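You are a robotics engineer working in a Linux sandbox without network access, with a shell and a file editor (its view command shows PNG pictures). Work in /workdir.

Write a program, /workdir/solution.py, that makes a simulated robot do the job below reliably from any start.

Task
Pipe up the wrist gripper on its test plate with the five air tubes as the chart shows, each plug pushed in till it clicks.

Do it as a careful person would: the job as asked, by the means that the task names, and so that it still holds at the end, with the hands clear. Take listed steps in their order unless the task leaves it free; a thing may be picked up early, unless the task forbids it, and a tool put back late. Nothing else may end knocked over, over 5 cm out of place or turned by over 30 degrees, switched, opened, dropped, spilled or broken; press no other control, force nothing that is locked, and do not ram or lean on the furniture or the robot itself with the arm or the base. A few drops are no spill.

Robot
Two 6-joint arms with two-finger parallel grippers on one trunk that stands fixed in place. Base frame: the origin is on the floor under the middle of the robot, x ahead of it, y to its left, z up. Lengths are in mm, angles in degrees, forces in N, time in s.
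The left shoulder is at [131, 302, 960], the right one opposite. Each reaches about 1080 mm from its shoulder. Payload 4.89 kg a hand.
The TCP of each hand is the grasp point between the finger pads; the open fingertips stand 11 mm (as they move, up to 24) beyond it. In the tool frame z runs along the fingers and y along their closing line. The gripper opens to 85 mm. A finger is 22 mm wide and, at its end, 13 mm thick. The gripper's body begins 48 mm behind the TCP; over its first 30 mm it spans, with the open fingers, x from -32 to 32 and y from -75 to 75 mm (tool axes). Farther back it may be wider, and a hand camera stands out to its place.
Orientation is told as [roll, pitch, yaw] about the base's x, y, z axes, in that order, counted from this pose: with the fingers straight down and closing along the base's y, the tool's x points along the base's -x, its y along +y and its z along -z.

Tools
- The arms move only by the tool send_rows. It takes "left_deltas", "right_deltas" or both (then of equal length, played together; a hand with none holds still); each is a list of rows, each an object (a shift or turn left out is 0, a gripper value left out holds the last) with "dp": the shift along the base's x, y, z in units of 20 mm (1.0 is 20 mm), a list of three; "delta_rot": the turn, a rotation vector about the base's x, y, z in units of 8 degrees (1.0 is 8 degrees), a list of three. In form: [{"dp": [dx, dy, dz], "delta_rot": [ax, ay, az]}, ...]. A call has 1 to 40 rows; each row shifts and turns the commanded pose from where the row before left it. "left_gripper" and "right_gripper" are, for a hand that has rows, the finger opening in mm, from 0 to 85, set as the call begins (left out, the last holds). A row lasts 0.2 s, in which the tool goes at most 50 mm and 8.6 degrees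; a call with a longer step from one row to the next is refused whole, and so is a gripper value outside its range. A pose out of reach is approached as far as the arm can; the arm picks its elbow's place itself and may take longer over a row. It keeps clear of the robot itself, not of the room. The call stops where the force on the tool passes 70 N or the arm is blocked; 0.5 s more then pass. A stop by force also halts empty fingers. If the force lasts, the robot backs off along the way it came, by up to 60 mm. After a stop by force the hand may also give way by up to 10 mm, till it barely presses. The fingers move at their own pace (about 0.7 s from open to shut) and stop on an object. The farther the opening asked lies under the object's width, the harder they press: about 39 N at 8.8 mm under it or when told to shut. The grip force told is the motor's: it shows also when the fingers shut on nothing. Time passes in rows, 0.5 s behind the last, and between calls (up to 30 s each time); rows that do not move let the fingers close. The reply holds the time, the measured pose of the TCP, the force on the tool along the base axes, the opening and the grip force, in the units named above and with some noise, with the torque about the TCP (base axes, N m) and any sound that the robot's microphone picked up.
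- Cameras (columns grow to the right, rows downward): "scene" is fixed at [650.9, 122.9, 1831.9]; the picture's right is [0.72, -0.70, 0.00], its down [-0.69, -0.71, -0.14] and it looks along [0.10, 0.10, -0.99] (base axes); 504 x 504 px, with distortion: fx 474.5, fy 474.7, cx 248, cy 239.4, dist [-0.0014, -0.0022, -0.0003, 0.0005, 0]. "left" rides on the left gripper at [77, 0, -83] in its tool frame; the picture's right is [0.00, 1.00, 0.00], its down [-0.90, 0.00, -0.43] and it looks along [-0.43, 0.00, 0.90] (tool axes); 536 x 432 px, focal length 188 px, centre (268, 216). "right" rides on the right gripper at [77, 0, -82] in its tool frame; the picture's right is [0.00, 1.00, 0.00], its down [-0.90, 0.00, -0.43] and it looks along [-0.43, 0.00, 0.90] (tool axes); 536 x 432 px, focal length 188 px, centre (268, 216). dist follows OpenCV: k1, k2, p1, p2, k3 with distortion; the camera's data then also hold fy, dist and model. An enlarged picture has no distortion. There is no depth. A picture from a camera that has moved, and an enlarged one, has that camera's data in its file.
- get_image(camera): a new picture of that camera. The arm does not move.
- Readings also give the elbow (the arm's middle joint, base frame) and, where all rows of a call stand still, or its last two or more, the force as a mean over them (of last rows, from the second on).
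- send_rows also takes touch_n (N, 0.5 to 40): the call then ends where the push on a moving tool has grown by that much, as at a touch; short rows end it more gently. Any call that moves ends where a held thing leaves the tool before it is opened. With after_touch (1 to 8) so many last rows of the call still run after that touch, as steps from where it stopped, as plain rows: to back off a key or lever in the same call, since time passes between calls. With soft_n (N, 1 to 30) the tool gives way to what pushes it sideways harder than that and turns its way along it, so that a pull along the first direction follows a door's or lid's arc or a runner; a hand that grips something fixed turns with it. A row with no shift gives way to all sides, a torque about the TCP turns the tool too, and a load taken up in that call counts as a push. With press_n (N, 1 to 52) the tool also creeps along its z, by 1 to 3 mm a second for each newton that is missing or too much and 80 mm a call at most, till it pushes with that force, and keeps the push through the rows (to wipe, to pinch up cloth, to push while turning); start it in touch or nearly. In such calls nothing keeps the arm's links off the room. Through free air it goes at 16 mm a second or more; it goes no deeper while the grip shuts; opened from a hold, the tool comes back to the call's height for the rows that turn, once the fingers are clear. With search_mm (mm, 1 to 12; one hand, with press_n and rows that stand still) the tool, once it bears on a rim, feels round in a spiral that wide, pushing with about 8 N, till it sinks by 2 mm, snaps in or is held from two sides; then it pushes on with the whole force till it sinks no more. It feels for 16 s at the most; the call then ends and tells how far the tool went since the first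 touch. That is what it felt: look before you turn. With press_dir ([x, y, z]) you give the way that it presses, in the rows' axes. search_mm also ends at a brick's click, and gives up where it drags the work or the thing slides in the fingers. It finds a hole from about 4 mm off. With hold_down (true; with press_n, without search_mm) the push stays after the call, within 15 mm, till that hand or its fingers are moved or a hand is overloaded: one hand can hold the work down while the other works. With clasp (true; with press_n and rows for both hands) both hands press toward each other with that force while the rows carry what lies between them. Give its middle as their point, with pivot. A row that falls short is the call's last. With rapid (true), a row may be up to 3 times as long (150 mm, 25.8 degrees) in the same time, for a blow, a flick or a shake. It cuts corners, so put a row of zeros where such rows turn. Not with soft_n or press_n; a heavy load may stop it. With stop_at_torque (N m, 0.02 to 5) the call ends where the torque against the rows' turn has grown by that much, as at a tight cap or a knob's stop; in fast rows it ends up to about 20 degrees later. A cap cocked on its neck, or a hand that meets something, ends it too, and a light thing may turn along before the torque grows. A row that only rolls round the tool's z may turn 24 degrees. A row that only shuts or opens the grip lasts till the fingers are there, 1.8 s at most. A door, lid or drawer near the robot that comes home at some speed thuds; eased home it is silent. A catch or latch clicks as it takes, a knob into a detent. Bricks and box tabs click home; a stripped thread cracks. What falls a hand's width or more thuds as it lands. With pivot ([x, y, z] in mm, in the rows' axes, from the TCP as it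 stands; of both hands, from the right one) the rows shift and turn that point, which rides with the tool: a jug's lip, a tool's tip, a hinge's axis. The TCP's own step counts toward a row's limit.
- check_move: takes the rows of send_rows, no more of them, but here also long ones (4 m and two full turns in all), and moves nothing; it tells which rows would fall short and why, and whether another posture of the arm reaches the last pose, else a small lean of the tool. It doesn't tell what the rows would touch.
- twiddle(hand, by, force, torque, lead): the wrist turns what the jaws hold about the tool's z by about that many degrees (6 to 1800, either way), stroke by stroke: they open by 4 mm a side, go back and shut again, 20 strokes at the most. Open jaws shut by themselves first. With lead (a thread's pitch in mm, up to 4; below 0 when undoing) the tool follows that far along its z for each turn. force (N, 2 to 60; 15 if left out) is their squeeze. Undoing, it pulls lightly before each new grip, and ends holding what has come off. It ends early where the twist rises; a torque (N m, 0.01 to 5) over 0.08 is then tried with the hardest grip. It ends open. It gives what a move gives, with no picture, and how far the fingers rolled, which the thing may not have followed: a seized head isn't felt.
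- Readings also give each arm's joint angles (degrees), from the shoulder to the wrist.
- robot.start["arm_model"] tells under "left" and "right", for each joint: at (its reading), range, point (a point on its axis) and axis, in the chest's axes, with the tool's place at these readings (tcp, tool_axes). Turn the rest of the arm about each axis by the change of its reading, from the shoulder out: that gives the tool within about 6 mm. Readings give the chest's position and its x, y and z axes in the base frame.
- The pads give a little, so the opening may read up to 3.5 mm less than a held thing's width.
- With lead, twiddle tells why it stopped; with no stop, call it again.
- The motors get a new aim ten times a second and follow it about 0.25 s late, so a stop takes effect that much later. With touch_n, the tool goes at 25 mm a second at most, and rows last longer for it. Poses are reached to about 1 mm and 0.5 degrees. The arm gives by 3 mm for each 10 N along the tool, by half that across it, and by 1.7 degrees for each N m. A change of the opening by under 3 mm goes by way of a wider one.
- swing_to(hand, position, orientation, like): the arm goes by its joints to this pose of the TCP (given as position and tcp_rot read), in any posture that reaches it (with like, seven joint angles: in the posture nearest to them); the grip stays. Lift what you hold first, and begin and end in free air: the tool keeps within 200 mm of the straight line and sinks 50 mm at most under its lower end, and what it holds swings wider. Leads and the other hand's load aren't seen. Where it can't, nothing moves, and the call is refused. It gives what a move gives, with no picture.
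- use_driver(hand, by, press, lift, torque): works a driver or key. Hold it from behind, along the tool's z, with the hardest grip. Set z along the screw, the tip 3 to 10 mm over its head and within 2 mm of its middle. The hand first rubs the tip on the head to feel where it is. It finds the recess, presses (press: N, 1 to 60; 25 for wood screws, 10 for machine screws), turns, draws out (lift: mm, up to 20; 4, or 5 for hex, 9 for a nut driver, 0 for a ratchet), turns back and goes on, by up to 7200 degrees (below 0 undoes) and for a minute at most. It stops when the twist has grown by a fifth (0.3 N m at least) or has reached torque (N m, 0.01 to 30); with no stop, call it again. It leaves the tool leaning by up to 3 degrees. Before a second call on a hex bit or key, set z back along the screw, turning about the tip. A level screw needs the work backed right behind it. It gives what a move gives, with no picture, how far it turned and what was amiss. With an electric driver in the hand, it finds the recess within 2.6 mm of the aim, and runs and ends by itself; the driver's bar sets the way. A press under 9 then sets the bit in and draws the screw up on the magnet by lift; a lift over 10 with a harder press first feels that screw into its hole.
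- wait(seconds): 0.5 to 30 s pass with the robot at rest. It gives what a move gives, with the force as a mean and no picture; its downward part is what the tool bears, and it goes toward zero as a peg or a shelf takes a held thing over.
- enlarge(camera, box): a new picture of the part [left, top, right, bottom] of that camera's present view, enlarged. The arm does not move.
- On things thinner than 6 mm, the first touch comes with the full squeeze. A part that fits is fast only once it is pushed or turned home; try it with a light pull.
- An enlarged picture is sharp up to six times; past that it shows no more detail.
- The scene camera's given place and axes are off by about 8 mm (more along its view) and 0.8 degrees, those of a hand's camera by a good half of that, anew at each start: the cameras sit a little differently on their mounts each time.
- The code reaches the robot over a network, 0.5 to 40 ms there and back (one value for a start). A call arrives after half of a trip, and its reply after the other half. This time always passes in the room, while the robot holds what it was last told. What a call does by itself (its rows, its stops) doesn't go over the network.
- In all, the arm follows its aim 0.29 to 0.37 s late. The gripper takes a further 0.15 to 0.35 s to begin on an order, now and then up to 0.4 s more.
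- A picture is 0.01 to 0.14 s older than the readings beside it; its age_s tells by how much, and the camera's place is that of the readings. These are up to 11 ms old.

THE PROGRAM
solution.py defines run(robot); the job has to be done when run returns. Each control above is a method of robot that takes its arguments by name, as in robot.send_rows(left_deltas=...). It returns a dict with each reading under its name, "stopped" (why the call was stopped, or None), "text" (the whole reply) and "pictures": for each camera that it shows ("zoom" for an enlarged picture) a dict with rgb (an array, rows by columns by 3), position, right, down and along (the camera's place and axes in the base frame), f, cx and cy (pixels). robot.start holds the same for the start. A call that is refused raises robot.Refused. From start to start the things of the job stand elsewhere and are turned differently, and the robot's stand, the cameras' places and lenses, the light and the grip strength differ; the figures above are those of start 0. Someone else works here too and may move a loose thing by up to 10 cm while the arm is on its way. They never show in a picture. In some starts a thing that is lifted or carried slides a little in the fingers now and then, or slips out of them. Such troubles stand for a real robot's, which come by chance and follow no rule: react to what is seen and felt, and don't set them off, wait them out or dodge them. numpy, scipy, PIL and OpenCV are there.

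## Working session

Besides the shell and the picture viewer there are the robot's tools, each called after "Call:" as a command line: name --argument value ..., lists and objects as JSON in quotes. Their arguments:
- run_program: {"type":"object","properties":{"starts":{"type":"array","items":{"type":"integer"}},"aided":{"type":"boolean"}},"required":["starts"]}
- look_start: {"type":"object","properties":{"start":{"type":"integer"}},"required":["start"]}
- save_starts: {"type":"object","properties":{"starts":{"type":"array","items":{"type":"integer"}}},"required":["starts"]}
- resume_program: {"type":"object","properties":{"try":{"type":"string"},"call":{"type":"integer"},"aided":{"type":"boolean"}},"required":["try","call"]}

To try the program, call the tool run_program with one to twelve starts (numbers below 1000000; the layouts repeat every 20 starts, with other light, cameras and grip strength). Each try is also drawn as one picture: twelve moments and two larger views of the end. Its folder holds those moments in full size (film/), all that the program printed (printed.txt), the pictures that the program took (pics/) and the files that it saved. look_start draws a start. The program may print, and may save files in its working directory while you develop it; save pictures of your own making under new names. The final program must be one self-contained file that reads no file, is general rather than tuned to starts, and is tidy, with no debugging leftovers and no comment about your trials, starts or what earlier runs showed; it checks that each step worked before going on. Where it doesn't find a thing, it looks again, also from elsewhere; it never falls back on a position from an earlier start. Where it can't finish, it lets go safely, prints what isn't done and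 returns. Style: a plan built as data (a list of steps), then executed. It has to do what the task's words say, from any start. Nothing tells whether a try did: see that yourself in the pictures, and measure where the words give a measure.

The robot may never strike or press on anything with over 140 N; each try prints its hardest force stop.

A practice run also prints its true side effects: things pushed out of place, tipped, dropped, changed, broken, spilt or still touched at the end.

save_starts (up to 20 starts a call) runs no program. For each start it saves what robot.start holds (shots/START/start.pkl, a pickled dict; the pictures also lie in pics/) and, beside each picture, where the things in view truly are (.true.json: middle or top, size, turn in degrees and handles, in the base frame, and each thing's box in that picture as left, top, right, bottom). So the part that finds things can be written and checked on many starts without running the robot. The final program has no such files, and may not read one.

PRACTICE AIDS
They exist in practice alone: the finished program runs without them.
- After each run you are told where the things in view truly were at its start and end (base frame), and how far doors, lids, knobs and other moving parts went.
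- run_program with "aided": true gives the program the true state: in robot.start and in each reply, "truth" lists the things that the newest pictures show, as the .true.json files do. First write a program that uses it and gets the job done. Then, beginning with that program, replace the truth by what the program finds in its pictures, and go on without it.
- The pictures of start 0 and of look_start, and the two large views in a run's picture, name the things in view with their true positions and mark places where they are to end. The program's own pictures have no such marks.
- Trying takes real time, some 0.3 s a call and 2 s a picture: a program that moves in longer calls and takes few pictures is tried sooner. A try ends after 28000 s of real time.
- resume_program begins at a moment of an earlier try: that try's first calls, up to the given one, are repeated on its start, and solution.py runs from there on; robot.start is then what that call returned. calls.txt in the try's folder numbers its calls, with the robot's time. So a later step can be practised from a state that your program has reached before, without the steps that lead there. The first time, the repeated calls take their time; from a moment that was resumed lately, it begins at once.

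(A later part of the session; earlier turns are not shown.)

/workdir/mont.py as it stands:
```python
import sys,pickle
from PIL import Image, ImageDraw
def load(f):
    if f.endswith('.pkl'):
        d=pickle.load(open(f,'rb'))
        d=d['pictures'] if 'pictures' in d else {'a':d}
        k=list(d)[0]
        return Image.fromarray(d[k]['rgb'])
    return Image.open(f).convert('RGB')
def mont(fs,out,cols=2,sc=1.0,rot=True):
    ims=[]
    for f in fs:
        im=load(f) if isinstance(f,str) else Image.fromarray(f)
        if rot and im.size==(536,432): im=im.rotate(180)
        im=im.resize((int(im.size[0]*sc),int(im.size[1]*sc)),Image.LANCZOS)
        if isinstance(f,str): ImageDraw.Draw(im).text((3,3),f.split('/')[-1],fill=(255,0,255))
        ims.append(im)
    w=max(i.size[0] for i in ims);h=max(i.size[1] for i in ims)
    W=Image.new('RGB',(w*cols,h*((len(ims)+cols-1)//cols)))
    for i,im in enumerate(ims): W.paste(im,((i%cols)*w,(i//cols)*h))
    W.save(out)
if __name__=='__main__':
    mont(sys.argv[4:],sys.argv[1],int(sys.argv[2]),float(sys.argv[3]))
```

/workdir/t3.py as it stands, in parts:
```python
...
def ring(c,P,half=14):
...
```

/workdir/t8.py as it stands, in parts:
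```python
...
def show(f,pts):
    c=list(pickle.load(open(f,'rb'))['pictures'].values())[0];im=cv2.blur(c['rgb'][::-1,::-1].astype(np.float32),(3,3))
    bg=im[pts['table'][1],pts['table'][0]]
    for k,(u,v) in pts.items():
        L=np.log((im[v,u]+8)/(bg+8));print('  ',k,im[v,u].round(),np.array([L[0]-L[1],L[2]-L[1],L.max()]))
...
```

View /workdir/v/a.png

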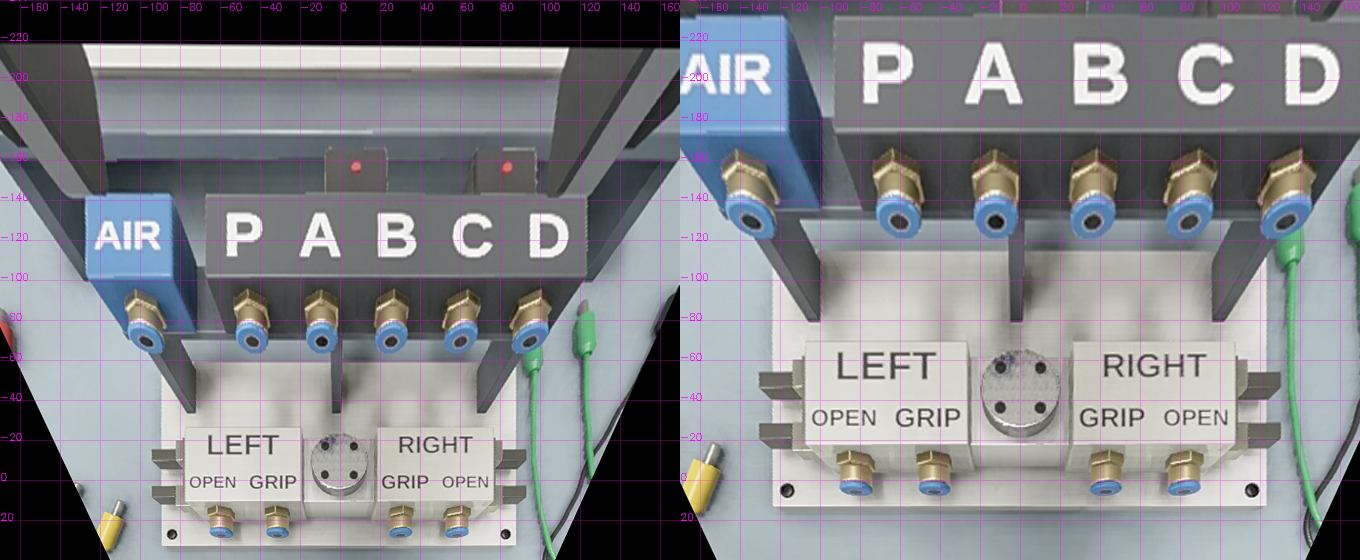

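```bash
mkdir -p /workdir/src && cd /workdir/src && cat > a_head.py <<'E'
"""Pipes up the wrist gripper on its test plate with five air tubes.

Lengths are in mm, angles in degrees, forces in N. All planning is done in the rig's frame, which is
measured at the outset: its origin lies between the mouths of the gripper's ports, x points into the
ports, y to the left and z up.
"""
from dataclasses import dataclass

import cv2
import numpy as np
from scipy.optimize import least_squares
from scipy.spatial.transform import Rotation

# The piping chart as a list of steps. The gripper's low ports come first, because the tubes from the
# manifold arch over them.
PLAN = [
    ('yellow', 'RIGHT OPEN'), ('red', 'RIGHT GRIP'), ('black', 'LEFT OPEN'), ('green', 'LEFT GRIP'),
    ('black', 'D'), ('green', 'C'), ('yellow', 'B'), ('red', 'A'), ('blue', 'P'), ('blue', 'AIR'),
]

# The rig's build: the mouths of its ports, and its solid parts as boxes (lowest and highest corner).
PORTS = {name: np.array(place, float) for name, place in {
    'LEFT OPEN': (0, 88, 0), 'LEFT GRIP': (0, 46, 0), 'RIGHT GRIP': (0, -46, 0), 'RIGHT OPEN': (0, -88, 0),
    'AIR': (84, 106, 67), 'P': (84, 48, 67), 'A': (84, 10, 67), 'B': (84, -28, 67), 'C': (84, -66, 67),
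    'D': (84, -104, 67)}.items()}
BENCH = -33.0
RIG = {
    'plate': ((-2, -145, BENCH), (148, 145, -25)),
    'gripper ports': ((0, -100, -12), (18, 100, 12)),
    'gripper': ((18, -135, -25), (69, 135, 25)),
    'manifold ports': ((84, -116, 55), (102, 118, 79)),
    'manifold': ((102, -123, -25), (143, 127, 83)),
    'valves': ((143, -100, 40), (170, 10, 83)),
    'charts': ((229, -700, BENCH), (400, 260, 330)),
}

# A plug as circles (place along its axis from the barrel's front, radius).
BARREL = ((0, 7), (-25, 7), (-30, 4))
STEM = ((0, 3), (14, 3))
RADIUS, STEM_LENGTH, TUBE_RADIUS = 7.0, 14.0, 2.0

DOWN = np.diag([-1.0, 1.0, -1.0])
X, Y, Z = np.eye(3)


class Trouble(Exception):
    """A step did not work out."""


def turn(*vector):
    return Rotation.from_rotvec(np.radians(vector)).as_matrix()


def turn_vector(matrix):
    return np.degrees(Rotation.from_matrix(matrix).as_rotvec())


def attitude(yaw=0.0, tilt=0.0, roll=0.0):
    """Tool axes with the fingers pointing down, leaning forward by tilt and heading along yaw."""
    return turn(0, 0, yaw) @ turn(0, -tilt, 0) @ turn(roll, 0, 0) @ DOWN


def unit(vector):
    return vector / np.linalg.norm(vector, axis=-1, keepdims=True)


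def grid(*axes):
    return np.stack(np.meshgrid(*axes, indexing='ij'), -1).astype(float)


def sample(image, uv):
    """Interpolates an image at pixel positions; what lies outside of it reads as its border."""
    uv = np.asarray(uv, np.float32)
    flat = uv.reshape(-1, uv.shape[-2], 2)
    values = cv2.remap(image, flat[..., 0], flat[..., 1], cv2.INTER_LINEAR, borderMode=cv2.BORDER_REPLICATE)
    return values.reshape(uv.shape[:-1] + image.shape[2:])


class Frame:
    """The rig's frame within the robot's base frame."""

    def __init__(self):
        self.origin, self.axes = np.zeros(3), np.eye(3)

    def shift(self, offset, yaw):
        self.origin, self.axes = self.origin + self.axes @ offset, self.axes @ turn(0, 0, yaw)

    def from_base(self, position, axes):
        return self.axes.T @ (position - self.origin), self.axes.T @ axes

    def to_base(self, position, axes):
        return self.origin + self.axes @ position, self.axes @ axes


class View:
    """A picture and the camera that took it (axes: right, down, along)."""

    def __init__(self, picture, position, axes):
        self.rgb = picture['rgb'].astype(np.float32)
        self.f, self.centre = picture['f'], np.array([picture['cx'], picture['cy']])
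        self.position, self.axes = position, axes

    def project(self, points):
        local = (np.asarray(points) - self.position) @ self.axes
        return self.centre + self.f * local[..., :2] / np.maximum(local[..., 2:], 1.0)

    def shows(self, uv):
        return ((uv >= 0) & (uv <= np.array(self.rgb.shape[1::-1]) - 1)).all(-1)

    def read(self, image, points):
        """The values of an image of this view at points in space, zero where they are out of sight."""
        uv = self.project(points)
        return (sample(image, uv).T * self.shows(uv).T).T


E
cat > b_arm.py <<'E'
class Chain:
    """An arm's kinematics, to tell which poses it reaches."""

    def __init__(self, model, chest):
        joints = [i for i, axis in enumerate(model['axis']) if any(axis)]
        self.rest, self.limits, self.axes, points = (
            np.array(model[key], float)[joints] for key in ('at', 'range', 'axis', 'point'))
        self.points, self.tcp, self.tool = points + chest, model['tcp'] + chest, np.array(model['tool_axes']).T
        self.limits[2, 0] = 20  # the elbow stays bent

    def forward(self, angles):
        axes, shift, points, directions = np.eye(3), np.zeros(3), [], []
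        turns = Rotation.from_rotvec(self.axes * np.radians(angles - self.rest)[:, None]).as_matrix()
        for joint, point, axis in zip(turns, self.points, self.axes):
            points.append(axes @ point + shift)
            directions.append(axes @ axis)
            shift, axes = shift + axes @ (point - joint @ point), axes @ joint
        return axes @ self.tcp + shift, axes @ self.tool, np.array(points), np.array(directions)

    def reaches(self, position, axes):
        angles = self.rest
        for _ in range(30):
            tcp, tool, points, directions = self.forward(angles)
            error = np.r_[position - tcp, 300 * np.radians(turn_vector(axes @ tool.T))]
            if np.linalg.norm(error) < 1:
                return True
            jacobian = np.r_[np.cross(directions, tcp - points).T, 300 * directions.T]
            step = np.degrees(jacobian.T @ np.linalg.solve(jacobian @ jacobian.T + 100 * np.eye(6), error))
            angles = np.clip(angles + step * min(1, 20 / np.abs(step).max()), *self.limits.T)
        return False


class Arm:
    """One arm with its gripper and camera, commanded in the rig's frame."""

    CAMERA_PLACE = np.array([77.0, 0.0, -82.5])
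    CAMERA_AXES = turn(0, -25.5, 0) @ turn(0, 0, 90)

    def __init__(self, robot, name, frame):
        self.robot, self.name, self.frame, self.reply = robot, name, frame, robot.start
        self.chain = Chain(robot.start['arm_model'][name], np.array(robot.start['chest position']))
        self.lens = robot.start['pictures'][name]
        self.mount = np.zeros(6)  # how the camera sits off its nominal place: a shift and a turn
        self.commanded = self.home = self.measured

    @property
    def measured(self):
        angles = self.reply[self.name + '_tcp_rot']
        return (np.array(self.reply[self.name + '_position'], float),
                Rotation.from_euler('xyz', angles, degrees=True).as_matrix() @ DOWN)

    @property
    def pose(self):
        return self.frame.from_base(*self.measured)

    @property
    def aim(self):
        return self.frame.from_base(*self.commanded)

    @property
    def width(self):
        return self.reply[self.name + '_gripper_width']

    @property
    def force(self):
        return self.frame.axes.T @ self.reply[self.name + '_ft_force']

    def reaches(self, position, axes):
        return self.chain.reaches(*self.frame.to_base(position, axes))

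    def move(self, position, axes=None, step=45.0, rest=0, grip=None, **options):
        """Goes straight to a pose, by step mm a row, and tells whether the move ran to its end."""
        goal = self.frame.to_base(np.asarray(position, float), self.aim[1] if axes is None else axes)
        shift, twist = goal[0] - self.commanded[0], turn_vector(goal[1] @ self.commanded[1].T)
        count = int(max(np.linalg.norm(shift) / step, np.linalg.norm(twist) / 8)) + 1
        rows = [{'dp': list(shift / count / 20), 'delta_rot': list(twist / count / 8)}] * count + [{}] * rest
        if grip is not None:
            options[self.name + '_gripper'] = grip
        self.commanded = goal
        for first in range(0, len(rows), 40):
            self.reply = self.robot.send_rows(**{self.name + '_deltas': rows[first:first + 40]}, **options)
            if self.reply['stopped']:
                break
        lag = np.linalg.norm(self.measured[0] - goal[0]) - 0.4 * np.linalg.norm(self.force)
        if self.reply['stopped'] or lag > 6 or 'search_mm' in options:
            self.commanded = self.measured
            return False
        return True

    def nudge(self, offset, **options):
        return self.move(self.aim[0] + offset, **options)

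    def settle_at(self, position, tolerance=0.4):
        """Corrects the small error that a move leaves."""
        for _ in range(4):
            error = position - self.pose[0]
            if np.abs(error[1:]).max() < tolerance:
                break
            self.nudge(error, rest=1)

    def grip(self, opening):
        self.nudge(np.zeros(3), grip=opening, rest=4)
        return self.width

    def camera(self, position, axes, mount=None):
        mount = self.mount if mount is None else mount
        return position + axes @ (self.CAMERA_PLACE + mount[:3]), axes @ turn(*mount[3:]) @ self.CAMERA_AXES

    def look(self, target, zoom):
        """An enlarged picture around a point."""
        size = np.array(self.lens['rgb'].shape[1::-1])
        middle = View(self.lens, *self.camera(*self.pose)).project(target)
        corner = np.clip(middle - size / zoom / 2, 0, size - size / zoom)
        box = [round(float(value)) for value in (*corner, *(corner + size / zoom))]
        picture = self.robot.enlarge(camera=self.name, box=box)['pictures']['zoom']
        view = View(picture, *self.camera(*self.pose))
        view.hand = self.measured
        return view

    def facing(self, target, axes, distance, lead=15.0):
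        """The TCP's place from which the camera sees a point, lead degrees ahead of the fingers' line."""
        return target - axes @ (turn(0, -lead, 0) @ Z * distance + self.CAMERA_PLACE)


E
cat > c_rig.py <<'E'
def spot_rig(picture):
    """The rig's rough place and heading, from the manifold and its blue AIR block in a scene picture."""
    view = View(picture, picture['position'], np.array([picture[key] for key in ('right', 'down', 'along')]).T)
    tones = cv2.GaussianBlur(np.log(view.rgb + 8), (0, 0), 1)
    pitch, top = 4.0, RIG['manifold'][1][2]
    parts = [((18, -113), (69, 113), (0.5, 0.3, 0.1)), ((102, -123), (143, 67), (-0.7, -0.8, -0.8)),
             ((102, 85), (143, 127), (-0.9, -0.2, 0.4))]
    middle, cells = np.array([90.0, 0, top]), grid(*[np.arange(-172, 173, pitch)] * 2, [0])[:, :, 0]
    best = (-1,)
    for height in np.arange(720, 1000, 15):
        plane = grid(np.arange(450, 1300, pitch), np.arange(-700, 700, pitch), [height])[:, :, 0]
        overhead = sample(tones, view.project(plane))
        for yaw in range(-40, 41, 5):
            local = (cells @ turn(0, 0, yaw) + middle)[..., :2]
            template = np.zeros(cells.shape, np.float32)
            for low, high, tone in parts:
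                template[((local > low) & (local < high)).all(-1)] = tone
            inside = (np.abs(local - middle[:2]) < (75, 150)).all(-1)
            template = cv2.GaussianBlur(template - template[inside].mean(0), (0, 0), 0.7) * inside[..., None]
            score = cv2.matchTemplate(overhead, template, cv2.TM_CCORR) / np.linalg.norm(template)
            i, j = np.unravel_index(score.argmax(), score.shape)
            if score[i, j] > best[0]:
                best = score[i, j], plane[i + len(cells) // 2, j + len(cells) // 2] - turn(0, 0, yaw) @ middle, yaw
    return best[1:]


def ring_scores(view, centre, reach, pitch):
    """How much each point near centre, in the plane of the ports' mouths, looks like a bore in a blue ring."""
    offsets = np.arange(-7, 7.01, pitch)
    radius = np.hypot(offsets[None], offsets[:, None])
    template = cv2.GaussianBlur((radius > 4.2).astype(np.float32), (0, 0), 0.5 / pitch)
    plane = centre + grid([0], *[np.arange(-half - 7, half + 7.01, pitch) for half in reach])[0]
    blueness = view.read(view.rgb[..., 2] - view.rgb[..., 0], plane)
    scores = cv2.matchTemplate(blueness, template, cv2.TM_CCOEFF_NORMED, mask=(radius < 6.8).astype(np.float32))
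    strong = cv2.matchTemplate(blueness, template * (radius < 6.8), cv2.TM_CCORR) > 15 * 80 / pitch ** 2
    edge = len(offsets) // 2
    return np.nan_to_num(scores, nan=0, posinf=0, neginf=0) * strong, plane[edge:-edge, edge:-edge]


def find_ring(view, port, reach):
    """The pixel of a port's mouth, or None if it doesn't show."""
    scores, plane = ring_scores(view, port, (reach, reach), 0.25)
    if scores.max() < 0.8:
        return None
    weights = np.maximum(scores - scores.max() + 0.04, 0)
    return view.project(np.tensordot(weights, plane, 2) / weights.sum())


def match_ports(view):
    """The shift and turn of the rig's frame that best lays all ports on rings in a view."""
    ports = np.array(list(PORTS.values()))
    scores, plane = ring_scores(view, ports.mean(0), (190, 150), 0.5)
    peaks = (scores > 0.7) & (scores == cv2.dilate(scores, np.ones((15, 15))))
    marks = np.ones(view.rgb.shape[:2], np.uint8)
    for u, v in view.project(plane[peaks]):
        cv2.circle(marks, (round(u), round(v)), 0, 0)
    nearness = np.exp(-(cv2.distanceTransform(marks, cv2.DIST_L2, 5) / 7) ** 2)
    shifts = grid(*[np.arange(-60, 61, 4)] * 3).reshape(-1, 1, 3)
    best = (0,)
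    for yaw in np.arange(-8, 8.1, 2):
        count = view.read(nearness, shifts + ports @ turn(0, 0, yaw).T).sum(1)
        if count.max() > best[0]:
            best = count.max(), shifts[count.argmax(), 0], yaw
    if best[0] < 5.5:
        raise Trouble('the ports are not in sight')
    return best[1:]


def adjust(arm, sightings, rig_too):
    """Fits the camera's mount, and with rig_too the rig's frame, to the rings that were sighted."""
    def errors(x):
        shift, axes = x[6:9] * rig_too, turn(0, 0, x[9] * rig_too)
        misses = [x[:3] / 20, x[3:6] / 2, x[6:] / 100]
        for view, ports, pixels in sightings:
            view.position, view.axes = arm.camera(*arm.frame.from_base(*view.hand), x[:6])
            misses.append((view.project(ports @ axes.T + shift) - pixels).ravel())
        return np.concatenate(misses)

    fit = least_squares(errors, np.r_[arm.mount, np.zeros(4)], loss='soft_l1', f_scale=0.3)
    arm.mount = fit.x[:6]
    arm.frame.shift(fit.x[6:9] * rig_too, fit.x[9] * rig_too)
    return np.median(np.abs(fit.fun[10:]))


E
cd /workdir; cat src/a_head.py src/b_arm.py src/c_rig.py > core.py; cat > u1.py <<'E'
from core import *
import pickle,time
np.set_printoptions(precision=1,suppress=True)
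for s in range(20):
    t=time.time();print(s,spot_rig(pickle.load(open(f'shots/{s}/start.pkl','rb'))['pictures']['scene']),round(time.time()-t,1))
E
python3 u1.py
```

```text
0 (array([852., 188., 637.]), 0) 4.0
1 (array([ 589.1, -470.1,  697. ]), -40) 3.8
2 (array([ 561.1, -466.1,  907. ]), -40) 4.5
3 (array([840., 184., 667.]), 0) 5.5
4 (array([832., 180., 697.]), 0) 5.5
5 (array([856., 160., 637.]), 0) 4.7
6 (array([836., 248., 637.]), 0) 4.4
7 (array([ 548.3, -364.4,  637. ]), -35) 5.1
8 (array([ 984.3, -579.6,  667. ]), 35) 5.4
9 (array([1005.1, -585.9,  682. ]), 40) 4.2
10 (array([856., 192., 637.]), 0) 4.8
11 (array([832., 188., 637.]), 0) 5.2
12 (array([828., 184., 637.]), 0) 5.7
13 (array([ 613.1, -470.1,  877. ]), -40) 4.7
14 (array([ 553.1, -338.1,  667. ]), -40) 4.1
15 (array([ 636.4, -402. ,  907. ]), 25) 4.4
16 (array([1057.1, -429.9,  832. ]), 40) 4.1
17 (array([852., 204., 637.]), 0) 4.8
18 (array([ 537.4, -558.8,  907. ]), 20) 4.2
19 (array([ 619.1, -396.7,  637. ]), -15) 4.5
```

```bash
cd /workdir; cat > u2.py <<'E'
from core import *
import pickle,time
from mont import mont
np.set_printoptions(precision=2,suppress=True,linewidth=200)
ims=[]
for s in range(20):
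    p=pickle.load(open(f'shots/{s}/start.pkl','rb'))['pictures']['scene']
    view = View(p, p['position'], np.array([p[key] for key in ('right', 'down', 'along')]).T)
    pl=grid(np.arange(1020,760,-1.),np.arange(370,-10,-1.),[856])[:,:,0]
    im=sample(view.rgb,view.project(pl));ims.append(im.astype(np.uint8))
    L=np.log(cv2.GaussianBlur(im,(0,0),6)+8);b=(L[...,2]-L[...,0]);i,j=np.unravel_index(b[30:140,30:140].argmax(),(110,110));i+=30;j+=30
    m=np.median(L[:,:20].reshape(-1,3),0)
    if s%3==0:print(s,pl[i,j],L[i,j]-m,L[i,j+110:j+200].mean(0)-m,L[i+75,j+30:j+180].mean(0)-m)
mont(ims[::2],'v/a.png',5,0.8)
E
python3 u2.py
```

```text
0 [944. 276. 856.] [-0.56 -0.39 -0.17] [-0.37 -0.44 -0.48] [0.26 0.18 0.14]
3 [938. 262. 856.] [-1.03 -0.77 -0.49] [-0.28 -0.31 -0.35] [0.28 0.22 0.16]
6 [910. 336. 856.] [-0.48 -0.27 -0.05] [-0.49 -0.55 -0.63] [0.3  0.22 0.14]
9 [910. 265. 856.] [-0.5  -0.33 -0.12] [-0.55 -0.63 -0.7 ] [0.22 0.12 0.05]
12 [902. 275. 856.] [-0.55 -0.35 -0.13] [-0.49 -0.56 -0.61] [0.18 0.09 0.03]
15 [923. 296. 856.] [-0.51 -0.31 -0.08] [-0.57 -0.64 -0.69] [ 0.09 -0.01 -0.08]
18 [929. 318. 856.] [-0.5  -0.29 -0.06] [-0.49 -0.56 -0.61] [ 0.11  0.03 -0.04]
```

View /workdir/v/a.png

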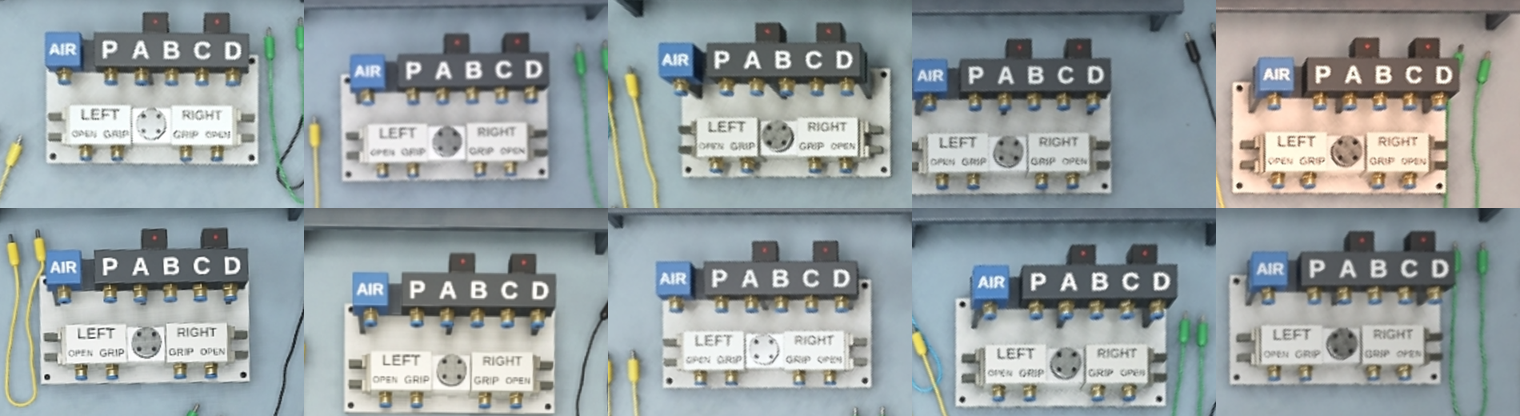

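```bash
cd /workdir; python3 - <<'E'
s=open('src/c_rig.py').read()
i=s.index('def ring_scores')
new='''def spot_rig(picture):
    """The rig's rough place and heading, from the manifold and its blue AIR block in a scene picture."""
    view = View(picture, picture['position'], np.array([picture[key] for key in ('right', 'down', 'along')]).T)
    tones = cv2.GaussianBlur(np.log(view.rgb + 8), (0, 0), 0.8)
    tones = np.dstack([tones[..., 1], 2 * (tones[..., 2] - tones[..., 0])])  # brightness and blueness
    parts = [((0, -145), (148, 145), (0.2, -0.3)), ((102, -123), (143, 67), (-0.9, -0.1)),
             ((102, 85), (143, 127), (-0.4, 1.1))]
    for y in (port[1] for port in PORTS.values() if port[2] > 0):
        parts += [((114, y - 7), (131, y + 7), (0.1, 0.0)), ((89, y - 7), (102, y + 7), (-0.3, -1.0))]
    pitch, middle = 5.0, np.array([105.0, 0, RIG['manifold'][1][2]])
    cells = grid(*[np.arange(-150, 151, pitch / 3)] * 2, [0])[:, :, 0]
    size = (round(len(cells) / 3) + 1,) * 2
    best = (-1,)
    for yaw in range(-40, 41, 5):
        local = (cells @ turn(0, 0, yaw) + middle)[..., :2]
        template = np.zeros(local.shape, np.float32)
        for low, high, tone in parts:
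            template[((local > low) & (local < high)).all(-1)] = tone
        template = cv2.resize(template, size, interpolation=cv2.INTER_AREA)
        inside = cv2.resize(np.float32((np.abs(local - middle[:2]) < (50, 142)).all(-1)), size).round()
        for height in range(700, 1000, 20):
            plane = grid(np.arange(450, 1300, pitch), np.arange(-700, 700, pitch), [height])[:, :, 0]
            score = cv2.matchTemplate(sample(tones, view.project(plane)), template, cv2.TM_CCOEFF_NORMED, mask=inside)
            score[~(score < 1)] = 0
            i, j = np.unravel_index(score.argmax(), score.shape)
            if score[i, j] > best[0]:
                best = score[i, j], plane[i + size[0] // 2, j + size[0] // 2] - turn(0, 0, yaw) @ middle, yaw
    return best


'''
open('src/c_rig.py','w').write(new+s[i:])
E
cat src/a_head.py src/b_arm.py src/c_rig.py > core.py; python3 u1.py
```

```text
0 (np.float32(0.5688652), array([825., 180., 797.]), 0) 7.9
1 (np.float32(0.6099015), array([820., 175., 777.]), 0) 6.8
2 (np.float32(0.6234016), array([805., 185., 777.]), 0) 7.8
3 (np.float32(0.5402406), array([785., 120., 897.]), 0) 7.0
4 (np.float32(0.55811715), array([775., 115., 897.]), 0) 7.4
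5 (np.float32(0.5510991), array([815., 170., 777.]), 0) 7.3
6 (np.float32(0.5782454), array([800., 245., 777.]), 0) 7.0
7 (np.float32(0.53780484), array([800., 175., 777.]), 0) 7.5
8 (np.float32(0.55715996), array([785., 205., 817.]), 0) 7.8
9 (np.float32(0.5898502), array([795., 175., 797.]), 0) 7.7
10 (np.float32(0.5570263), array([820., 185., 777.]), 0) 6.4
11 (np.float32(0.5831621), array([785., 180., 817.]), 0) 6.4
12 (np.float32(0.5263375), array([790., 180., 777.]), 0) 7.0
13 (np.float32(0.56225777), array([810.4, 209.2, 777. ]), -5) 7.3
14 (np.float32(0.5822994), array([775., 150., 897.]), 0) 8.0
15 (np.float32(0.57844126), array([800., 190., 817.]), 0) 8.8
16 (np.float32(0.52608633), array([790., 170., 797.]), 0) 6.9
17 (np.float32(0.5218247), array([810., 195., 777.]), 0) 7.8
18 (np.float32(0.580251), array([805., 210., 817.]), 0) 8.2
19 (np.float32(0.5788047), array([ 753.6, -407.8,  697. ]), -15) 6.8
```

```bash
cd /workdir; python3 - <<'E'
s=open('src/c_rig.py').read()
i=s.index('def ring_scores')
new='''def spot_rig(picture):
    """Rough places and headings of the rig in a scene picture, likeliest first, from the look of its top."""
    view = View(picture, picture['position'], np.array([picture[key] for key in ('right', 'down', 'along')]).T)
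    tones = cv2.GaussianBlur(np.log(view.rgb + 8), (0, 0), 0.8)
    tones = np.dstack([tones[..., 1], 3 * (tones[..., 2] - tones[..., 0])])  # brightness and blueness
    parts = [((10, -135), (102, 135), (0.15, -0.4)), ((102, -123), (143, 67), (-0.6, -0.35)),
             ((102, 85), (143, 127), (-0.4, 1.3))]
    pitch, middle = 5.0, np.array([90.0, 0, RIG['manifold'][1][2]])
    plane = grid(np.arange(350, 1400, pitch), np.arange(-800, 800, pitch), [BENCH_HEIGHT - BENCH + middle[2]])[:, :, 0]
    overhead = cv2.GaussianBlur(sample(tones, view.project(plane)), (0, 0), 1)
    cells = grid(*[np.arange(-170, 171, pitch)] * 2, [0])[:, :, 0]
    found = []
    for yaw in range(-40, 41, 4):
        local = (cells @ turn(0, 0, yaw) + middle)[..., :2]
        template = np.zeros(local.shape, np.float32)
        for low, high, tone in parts:
            template[((local > low) & (local < high)).all(-1)] = tone
        inside = np.float32((np.abs(local - middle[:2]) < (70, 150)).all(-1))
        score = cv2.matchTemplate(overhead, cv2.GaussianBlur(template, (0, 0), 1), cv2.TM_CCOEFF_NORMED, mask=inside)
        score[~(score < 1)] = 0
        i, j = np.unravel_index(score.argmax(), score.shape)
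        found.append((score[i, j], plane[i + len(cells) // 2, j + len(cells) // 2] - turn(0, 0, yaw) @ middle, yaw))
    places = []
    for sc, origin, yaw in sorted(found, key=lambda item: -item[0]):
        if all(np.linalg.norm(origin - other[0]) > 100 for other in places):
            places.append((origin, yaw,float(round(sc,2))))
    return places


'''
open('src/c_rig.py','w').write(new+s[i:])
s=open('src/a_head.py').read()
s=s.replace("BENCH = -33.0\n","BENCH = -33.0\nBENCH_HEIGHT = 750.0  # a usual bench's, only to aim the first look\n")
open('src/a_head.py','w').write(s)
E
cat src/a_head.py src/b_arm.py src/c_rig.py > core.py; sed -i 's/\]),round/])[:2],round/' u1.py; python3 u1.py | sed 's/array//g'
```

```text
0 [(([820.2, 186.3, 783. ]), -4, 0.800000011920929), (([1096.1, -327.9,  783. ]), 40, 0.5699999928474426)] 0.7
1 [(([810.2, 186.3, 783. ]), -4, 0.800000011920929), (([1126.1, -312.9,  783. ]), 40, 0.5199999809265137)] 0.6
2 [(([795.2, 196.3, 783. ]), -4, 0.800000011920929), (([1031.1, -282.9,  783. ]), 40, 0.5899999737739563)] 0.6
3 [(([815.2, 166.3, 783. ]), -4, 0.7599999904632568), (([ 767.2, -432.1,  783. ]), -36, 0.5)] 0.6
4 [(([805.2, 166.3, 783. ]), -4, 0.7599999904632568), (([1086.1, -357.9,  783. ]), 40, 0.46000000834465027)] 0.7
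5 [(([805.2, 176.3, 783. ]), -4, 0.800000011920929), (([1022.8, -301.6,  783. ]), 24, 0.5099999904632568)] 0.6
6 [(([785.9, 262.5, 783. ]), -8, 0.8100000023841858), (([ 517.2, -292.1,  783. ]), -36, 0.5299999713897705)] 0.6
7 [(([795., 165., 783.]), 0, 0.7400000095367432), (([ 451.1, -467.1,  783. ]), -40, 0.5699999928474426)] 0.7
8 [(([785.9, 217.5, 783. ]), -8, 0.7699999809265137), (([1123.7, -397.7,  783. ]), 32, 0.5699999928474426)] 0.8
9 [(([785.9, 192.5, 783. ]), -8, 0.800000011920929), (([1021.1, -302.9,  783. ]), 40, 0.6000000238418579)] 0.8
10 [(([810.2, 191.3, 783. ]), -4, 0.7300000190734863), (([1022.8, -271.6,  783. ]), 24, 0.49000000953674316)] 0.8
11 [(([785.2, 186.3, 783. ]), -4, 0.800000011920929), (([443.7, 487.7, 783. ]), -32, 0.5099999904632568)] 0.8
12 [(([775.9, 197.5, 783. ]), -8, 0.800000011920929), (([ 957.8, -268.4,  783. ]), -24, 0.6000000238418579)] 0.8
13 [(([795.9, 217.5, 783. ]), -8, 0.800000011920929), (([1071.1, -442.9,  783. ]), 40, 0.5099999904632568)] 0.8
14 [(([795.2, 181.3, 783. ]), -4, 0.800000011920929), (([1131.1, -322.9,  783. ]), 40, 0.5)] 0.8
15 [(([795.9, 202.5, 783. ]), -8, 0.7900000214576721), (([ 505.4, -655.8,  783. ]), 20, 0.5799999833106995)] 0.7
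16 [(([780.9, 187.5, 783. ]), -8, 0.7900000214576721), (([1156.1, -547.9,  783. ]), 40, 0.5600000023841858)] 0.8
17 [(([795.9, 212.5, 783. ]), -8, 0.800000011920929), (([1080.4, -345.8,  783. ]), 20, 0.5199999809265137)] 0.7
18 [(([805.9, 222.5, 783. ]), -8, 0.7699999809265137), (([1100.4, -380.8,  783. ]), 20, 0.6399999856948853)] 0.6
19 [(([780.9, 212.5, 783. ]), -8, 0.800000011920929), (([1052.2, -437.9,  783. ]), 36, 0.4399999976158142)] 0.6
```

```bash
cd /workdir; python3 - <<'E'
s=open('src/c_rig.py').read()
s=s.replace('''[((10, -135), (102, 135), (0.15, -0.4)), ((102, -123), (143, 67), (-0.6, -0.35)),
             ((102, 85), (143, 127), (-0.4, 1.3))]''','''[((-15, -130), (88, 130), (0.15, -0.4)), ((88, -123), (143, 80), (-0.6, -0.35)),
             ((92, 85), (143, 127), (-0.4, 1.3)), ((143, -23), (165, 7), (-0.9, -0.4)),
             ((143, -98), (165, -68), (-0.9, -0.4))]''').replace("< (70, 150)","< (80, 150)").replace("range(-40, 41, 4)","range(-39, 40, 3)").replace("np.arange(-170, 171","np.arange(-175, 176")
open('src/c_rig.py','w').write(s)
E
cat src/a_head.py src/b_arm.py src/c_rig.py > core.py; python3 u1.py | sed 's/array//g' | cut -c1-100
```

```text
0 [(([835.1, 189.7, 783. ]), -3, 0.8500000238418579), (([479.5, 519. , 783. ]), -33, 0.5)] 0.7
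1 [(([825., 175., 783.]), 0, 0.8500000238418579), (([790.1, 271.6, 783. ]), -39, 0.46000000834465027
2 [(([810.1, 194.7, 783. ]), -3, 0.8399999737739563), (([1040.1, -276.6,  783. ]), 39, 0.52999997138
3 [(([825.1, 169.7, 783. ]), -3, 0.7799999713897705), (([ 702.2, -542.1,  783. ]), -36, 0.5099999904
4 [(([820., 165., 783.]), 0, 0.7799999713897705), (([457.1, 285. , 783. ]), -30, 0.47999998927116394
5 [(([815.1, 174.7, 783. ]), -3, 0.8399999737739563), (([1019.5, -299. ,  783. ]), 33, 0.46999999880
6 [(([800.1, 249.7, 783. ]), -3, 0.8500000238418579), (([1115.1, -226.6,  783. ]), 39, 0.43999999761
7 [(([805., 165., 783.]), 0, 0.800000011920929), (([ 460.1, -473.4,  783. ]), -39, 0.509999990463256
8 [(([800.1, 199.7, 783. ]), -3, 0.800000011920929), (([1127.1, -390. ,  783. ]), 30, 0.550000011920
9 [(([800.1, 179.7, 783. ]), -3, 0.8399999737739563), (([1025.1, -291.6,  783. ]), 39, 0.55000001192
10 [(([820.1, 189.7, 783. ]), -3, 0.7699999809265137), (([1032.8, -271.6,  783. ]), 24, 0.4600000083
11 [(([800.1, 184.7, 783. ]), -3, 0.8500000238418579), (([452.2, 482.9, 783. ]), -36, 0.5)] 0.8
12 [(([790.1, 189.7, 783. ]), -3, 0.8399999737739563), (([ 964.5, -251. ,  783. ]), -33, 0.529999971
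13 [(([815.1, 209.7, 783. ]), -3, 0.8299999833106995), (([1075.1, -436.6,  783. ]), 39, 0.4399999976
14 [(([810., 175., 783.]), 0, 0.8500000238418579), (([780.1, 271.6, 783. ]), -39, 0.4499999880790710
15 [(([815.1, 184.7, 783. ]), -3, 0.8100000023841858), (([1019.5, -269. ,  783. ]), 33, 0.3600000143
16 [(([795.1, 174.7, 783. ]), -3, 0.8100000023841858), (([1150.1, -536.6,  783. ]), 39, 0.4699999988
17 [(([810.1, 204.7, 783. ]), -3, 0.8399999737739563), (([1087.8, -336.6,  783. ]), 24, 0.5)] 0.8
18 [(([820.1, 209.7, 783. ]), -3, 0.8100000023841858), (([1114.4, -387.8,  783. ]), 18, 0.5799999833
19 [(([795.1, 199.7, 783. ]), -3, 0.8299999833106995), (([1070.1, -436.6,  783. ]), 39, 0.4300000071
```

```bash
cd /workdir; sed -n '/def run/,$p' runs/006_start0/solution.py; head -20 runs/006_start0/printed.txt | cut -c1-170
```

```text
def run(robot):
    C = np.array([860, 183, 808.])
    for name in ('left', 'right'):
        h = H(robot, name)
        home = h.p.copy()
        h.go([700, 183, 1050], DOWN)
        for k, (yaw, pitch, roll, D) in enumerate([(0, -15, 0, 260), (0, -45, 0, 230), (0, -40, 60, 260), (0, -40, -60, 260), (30, -40, 0, 240), (-30, -40, 0, 240), (0, -58, 0, 260)]):
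            R = rv(0, 0, yaw) @ rv(0, pitch, 0) @ DOWN
            d = R @ np.array([-np.sin(np.radians(15)), 0, np.cos(np.radians(15))])
            R = rv(*(d * roll)) @ R
            p = C - D * d - R @ [77, 0, -83]
            h.go(p, R, still=3); h.show(k)
            h.pic(f'{name}{k}', [134, 70, 402, 286])
        h.go([700, 183, 1050], DOWN)
        h.go(home, DOWN)
0 t 5.1 [826.6, 183.6, 971.1] [0.1, -15.0, 0.0] F [0.2, 0.1, 0.8] w 84.9  []
1 t 7.2 [772.0, 182.8, 918.0] [0.2, -45.2, -0.2] F [0.1, -0.4, -0.5] w 84.9  []
2 t 10.0 [742.8, 138.5, 920.9] [47.0, -14.3, -59.5] F [-0.2, -0.5, 0.0] w 84.9  []
3 t 14.5 [744.8, 228.1, 921.6] [-46.9, -14.3, 59.4] F [-0.3, -0.5, -0.6] w 84.9  []
4 t 17.1 [786.0, 139.6, 931.5] [0.0, -40.1, 30.0] F [0.2, 0.2, -0.7] w 84.9  []
5 t 20.0 [786.0, 224.7, 931.7] [0.2, -40.0, -30.2] F [0.0, 0.8, 0.3] w 84.9  []
6 t 22.2 [721.7, 182.9, 905.8] [0.3, -58.0, -0.3] F [0.1, 0.6, 0.1] w 84.9  []
0 t 31.5 [764.7, 163.2, 1004.0] [0.3, -10.3, 0.0] F [-0.9, -1.2, -0.7] w 85.2  []
1 t 33.6 [714.1, 164.6, 950.6] [0.3, -40.4, 0.0] F [0.5, -0.9, -0.7] w 85.2  []
2 t 36.5 [683.8, 118.5, 953.7] [46.6, -11.2, -56.3] F [-0.5, 0.1, -0.7] w 85.2  []
3 t 41.0 [683.5, 209.3, 952.8] [-45.8, -11.2, 56.3] F [-0.4, -0.4, 0.5] w 85.2  []
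4 t 43.6 [727.5, 119.8, 963.8] [0.3, -35.4, 30.0] F [0.2, -0.3, 0.0] w 85.2  []
5 t 46.5 [725.7, 204.8, 963.6] [0.3, -35.3, -30.0] F [-0.2, 0.0, -0.5] w 85.2  []
6 t 48.7 [661.4, 161.5, 937.2] [0.4, -53.3, 0.0] F [-0.3, 0.5, -0.9] w 85.2  []
```

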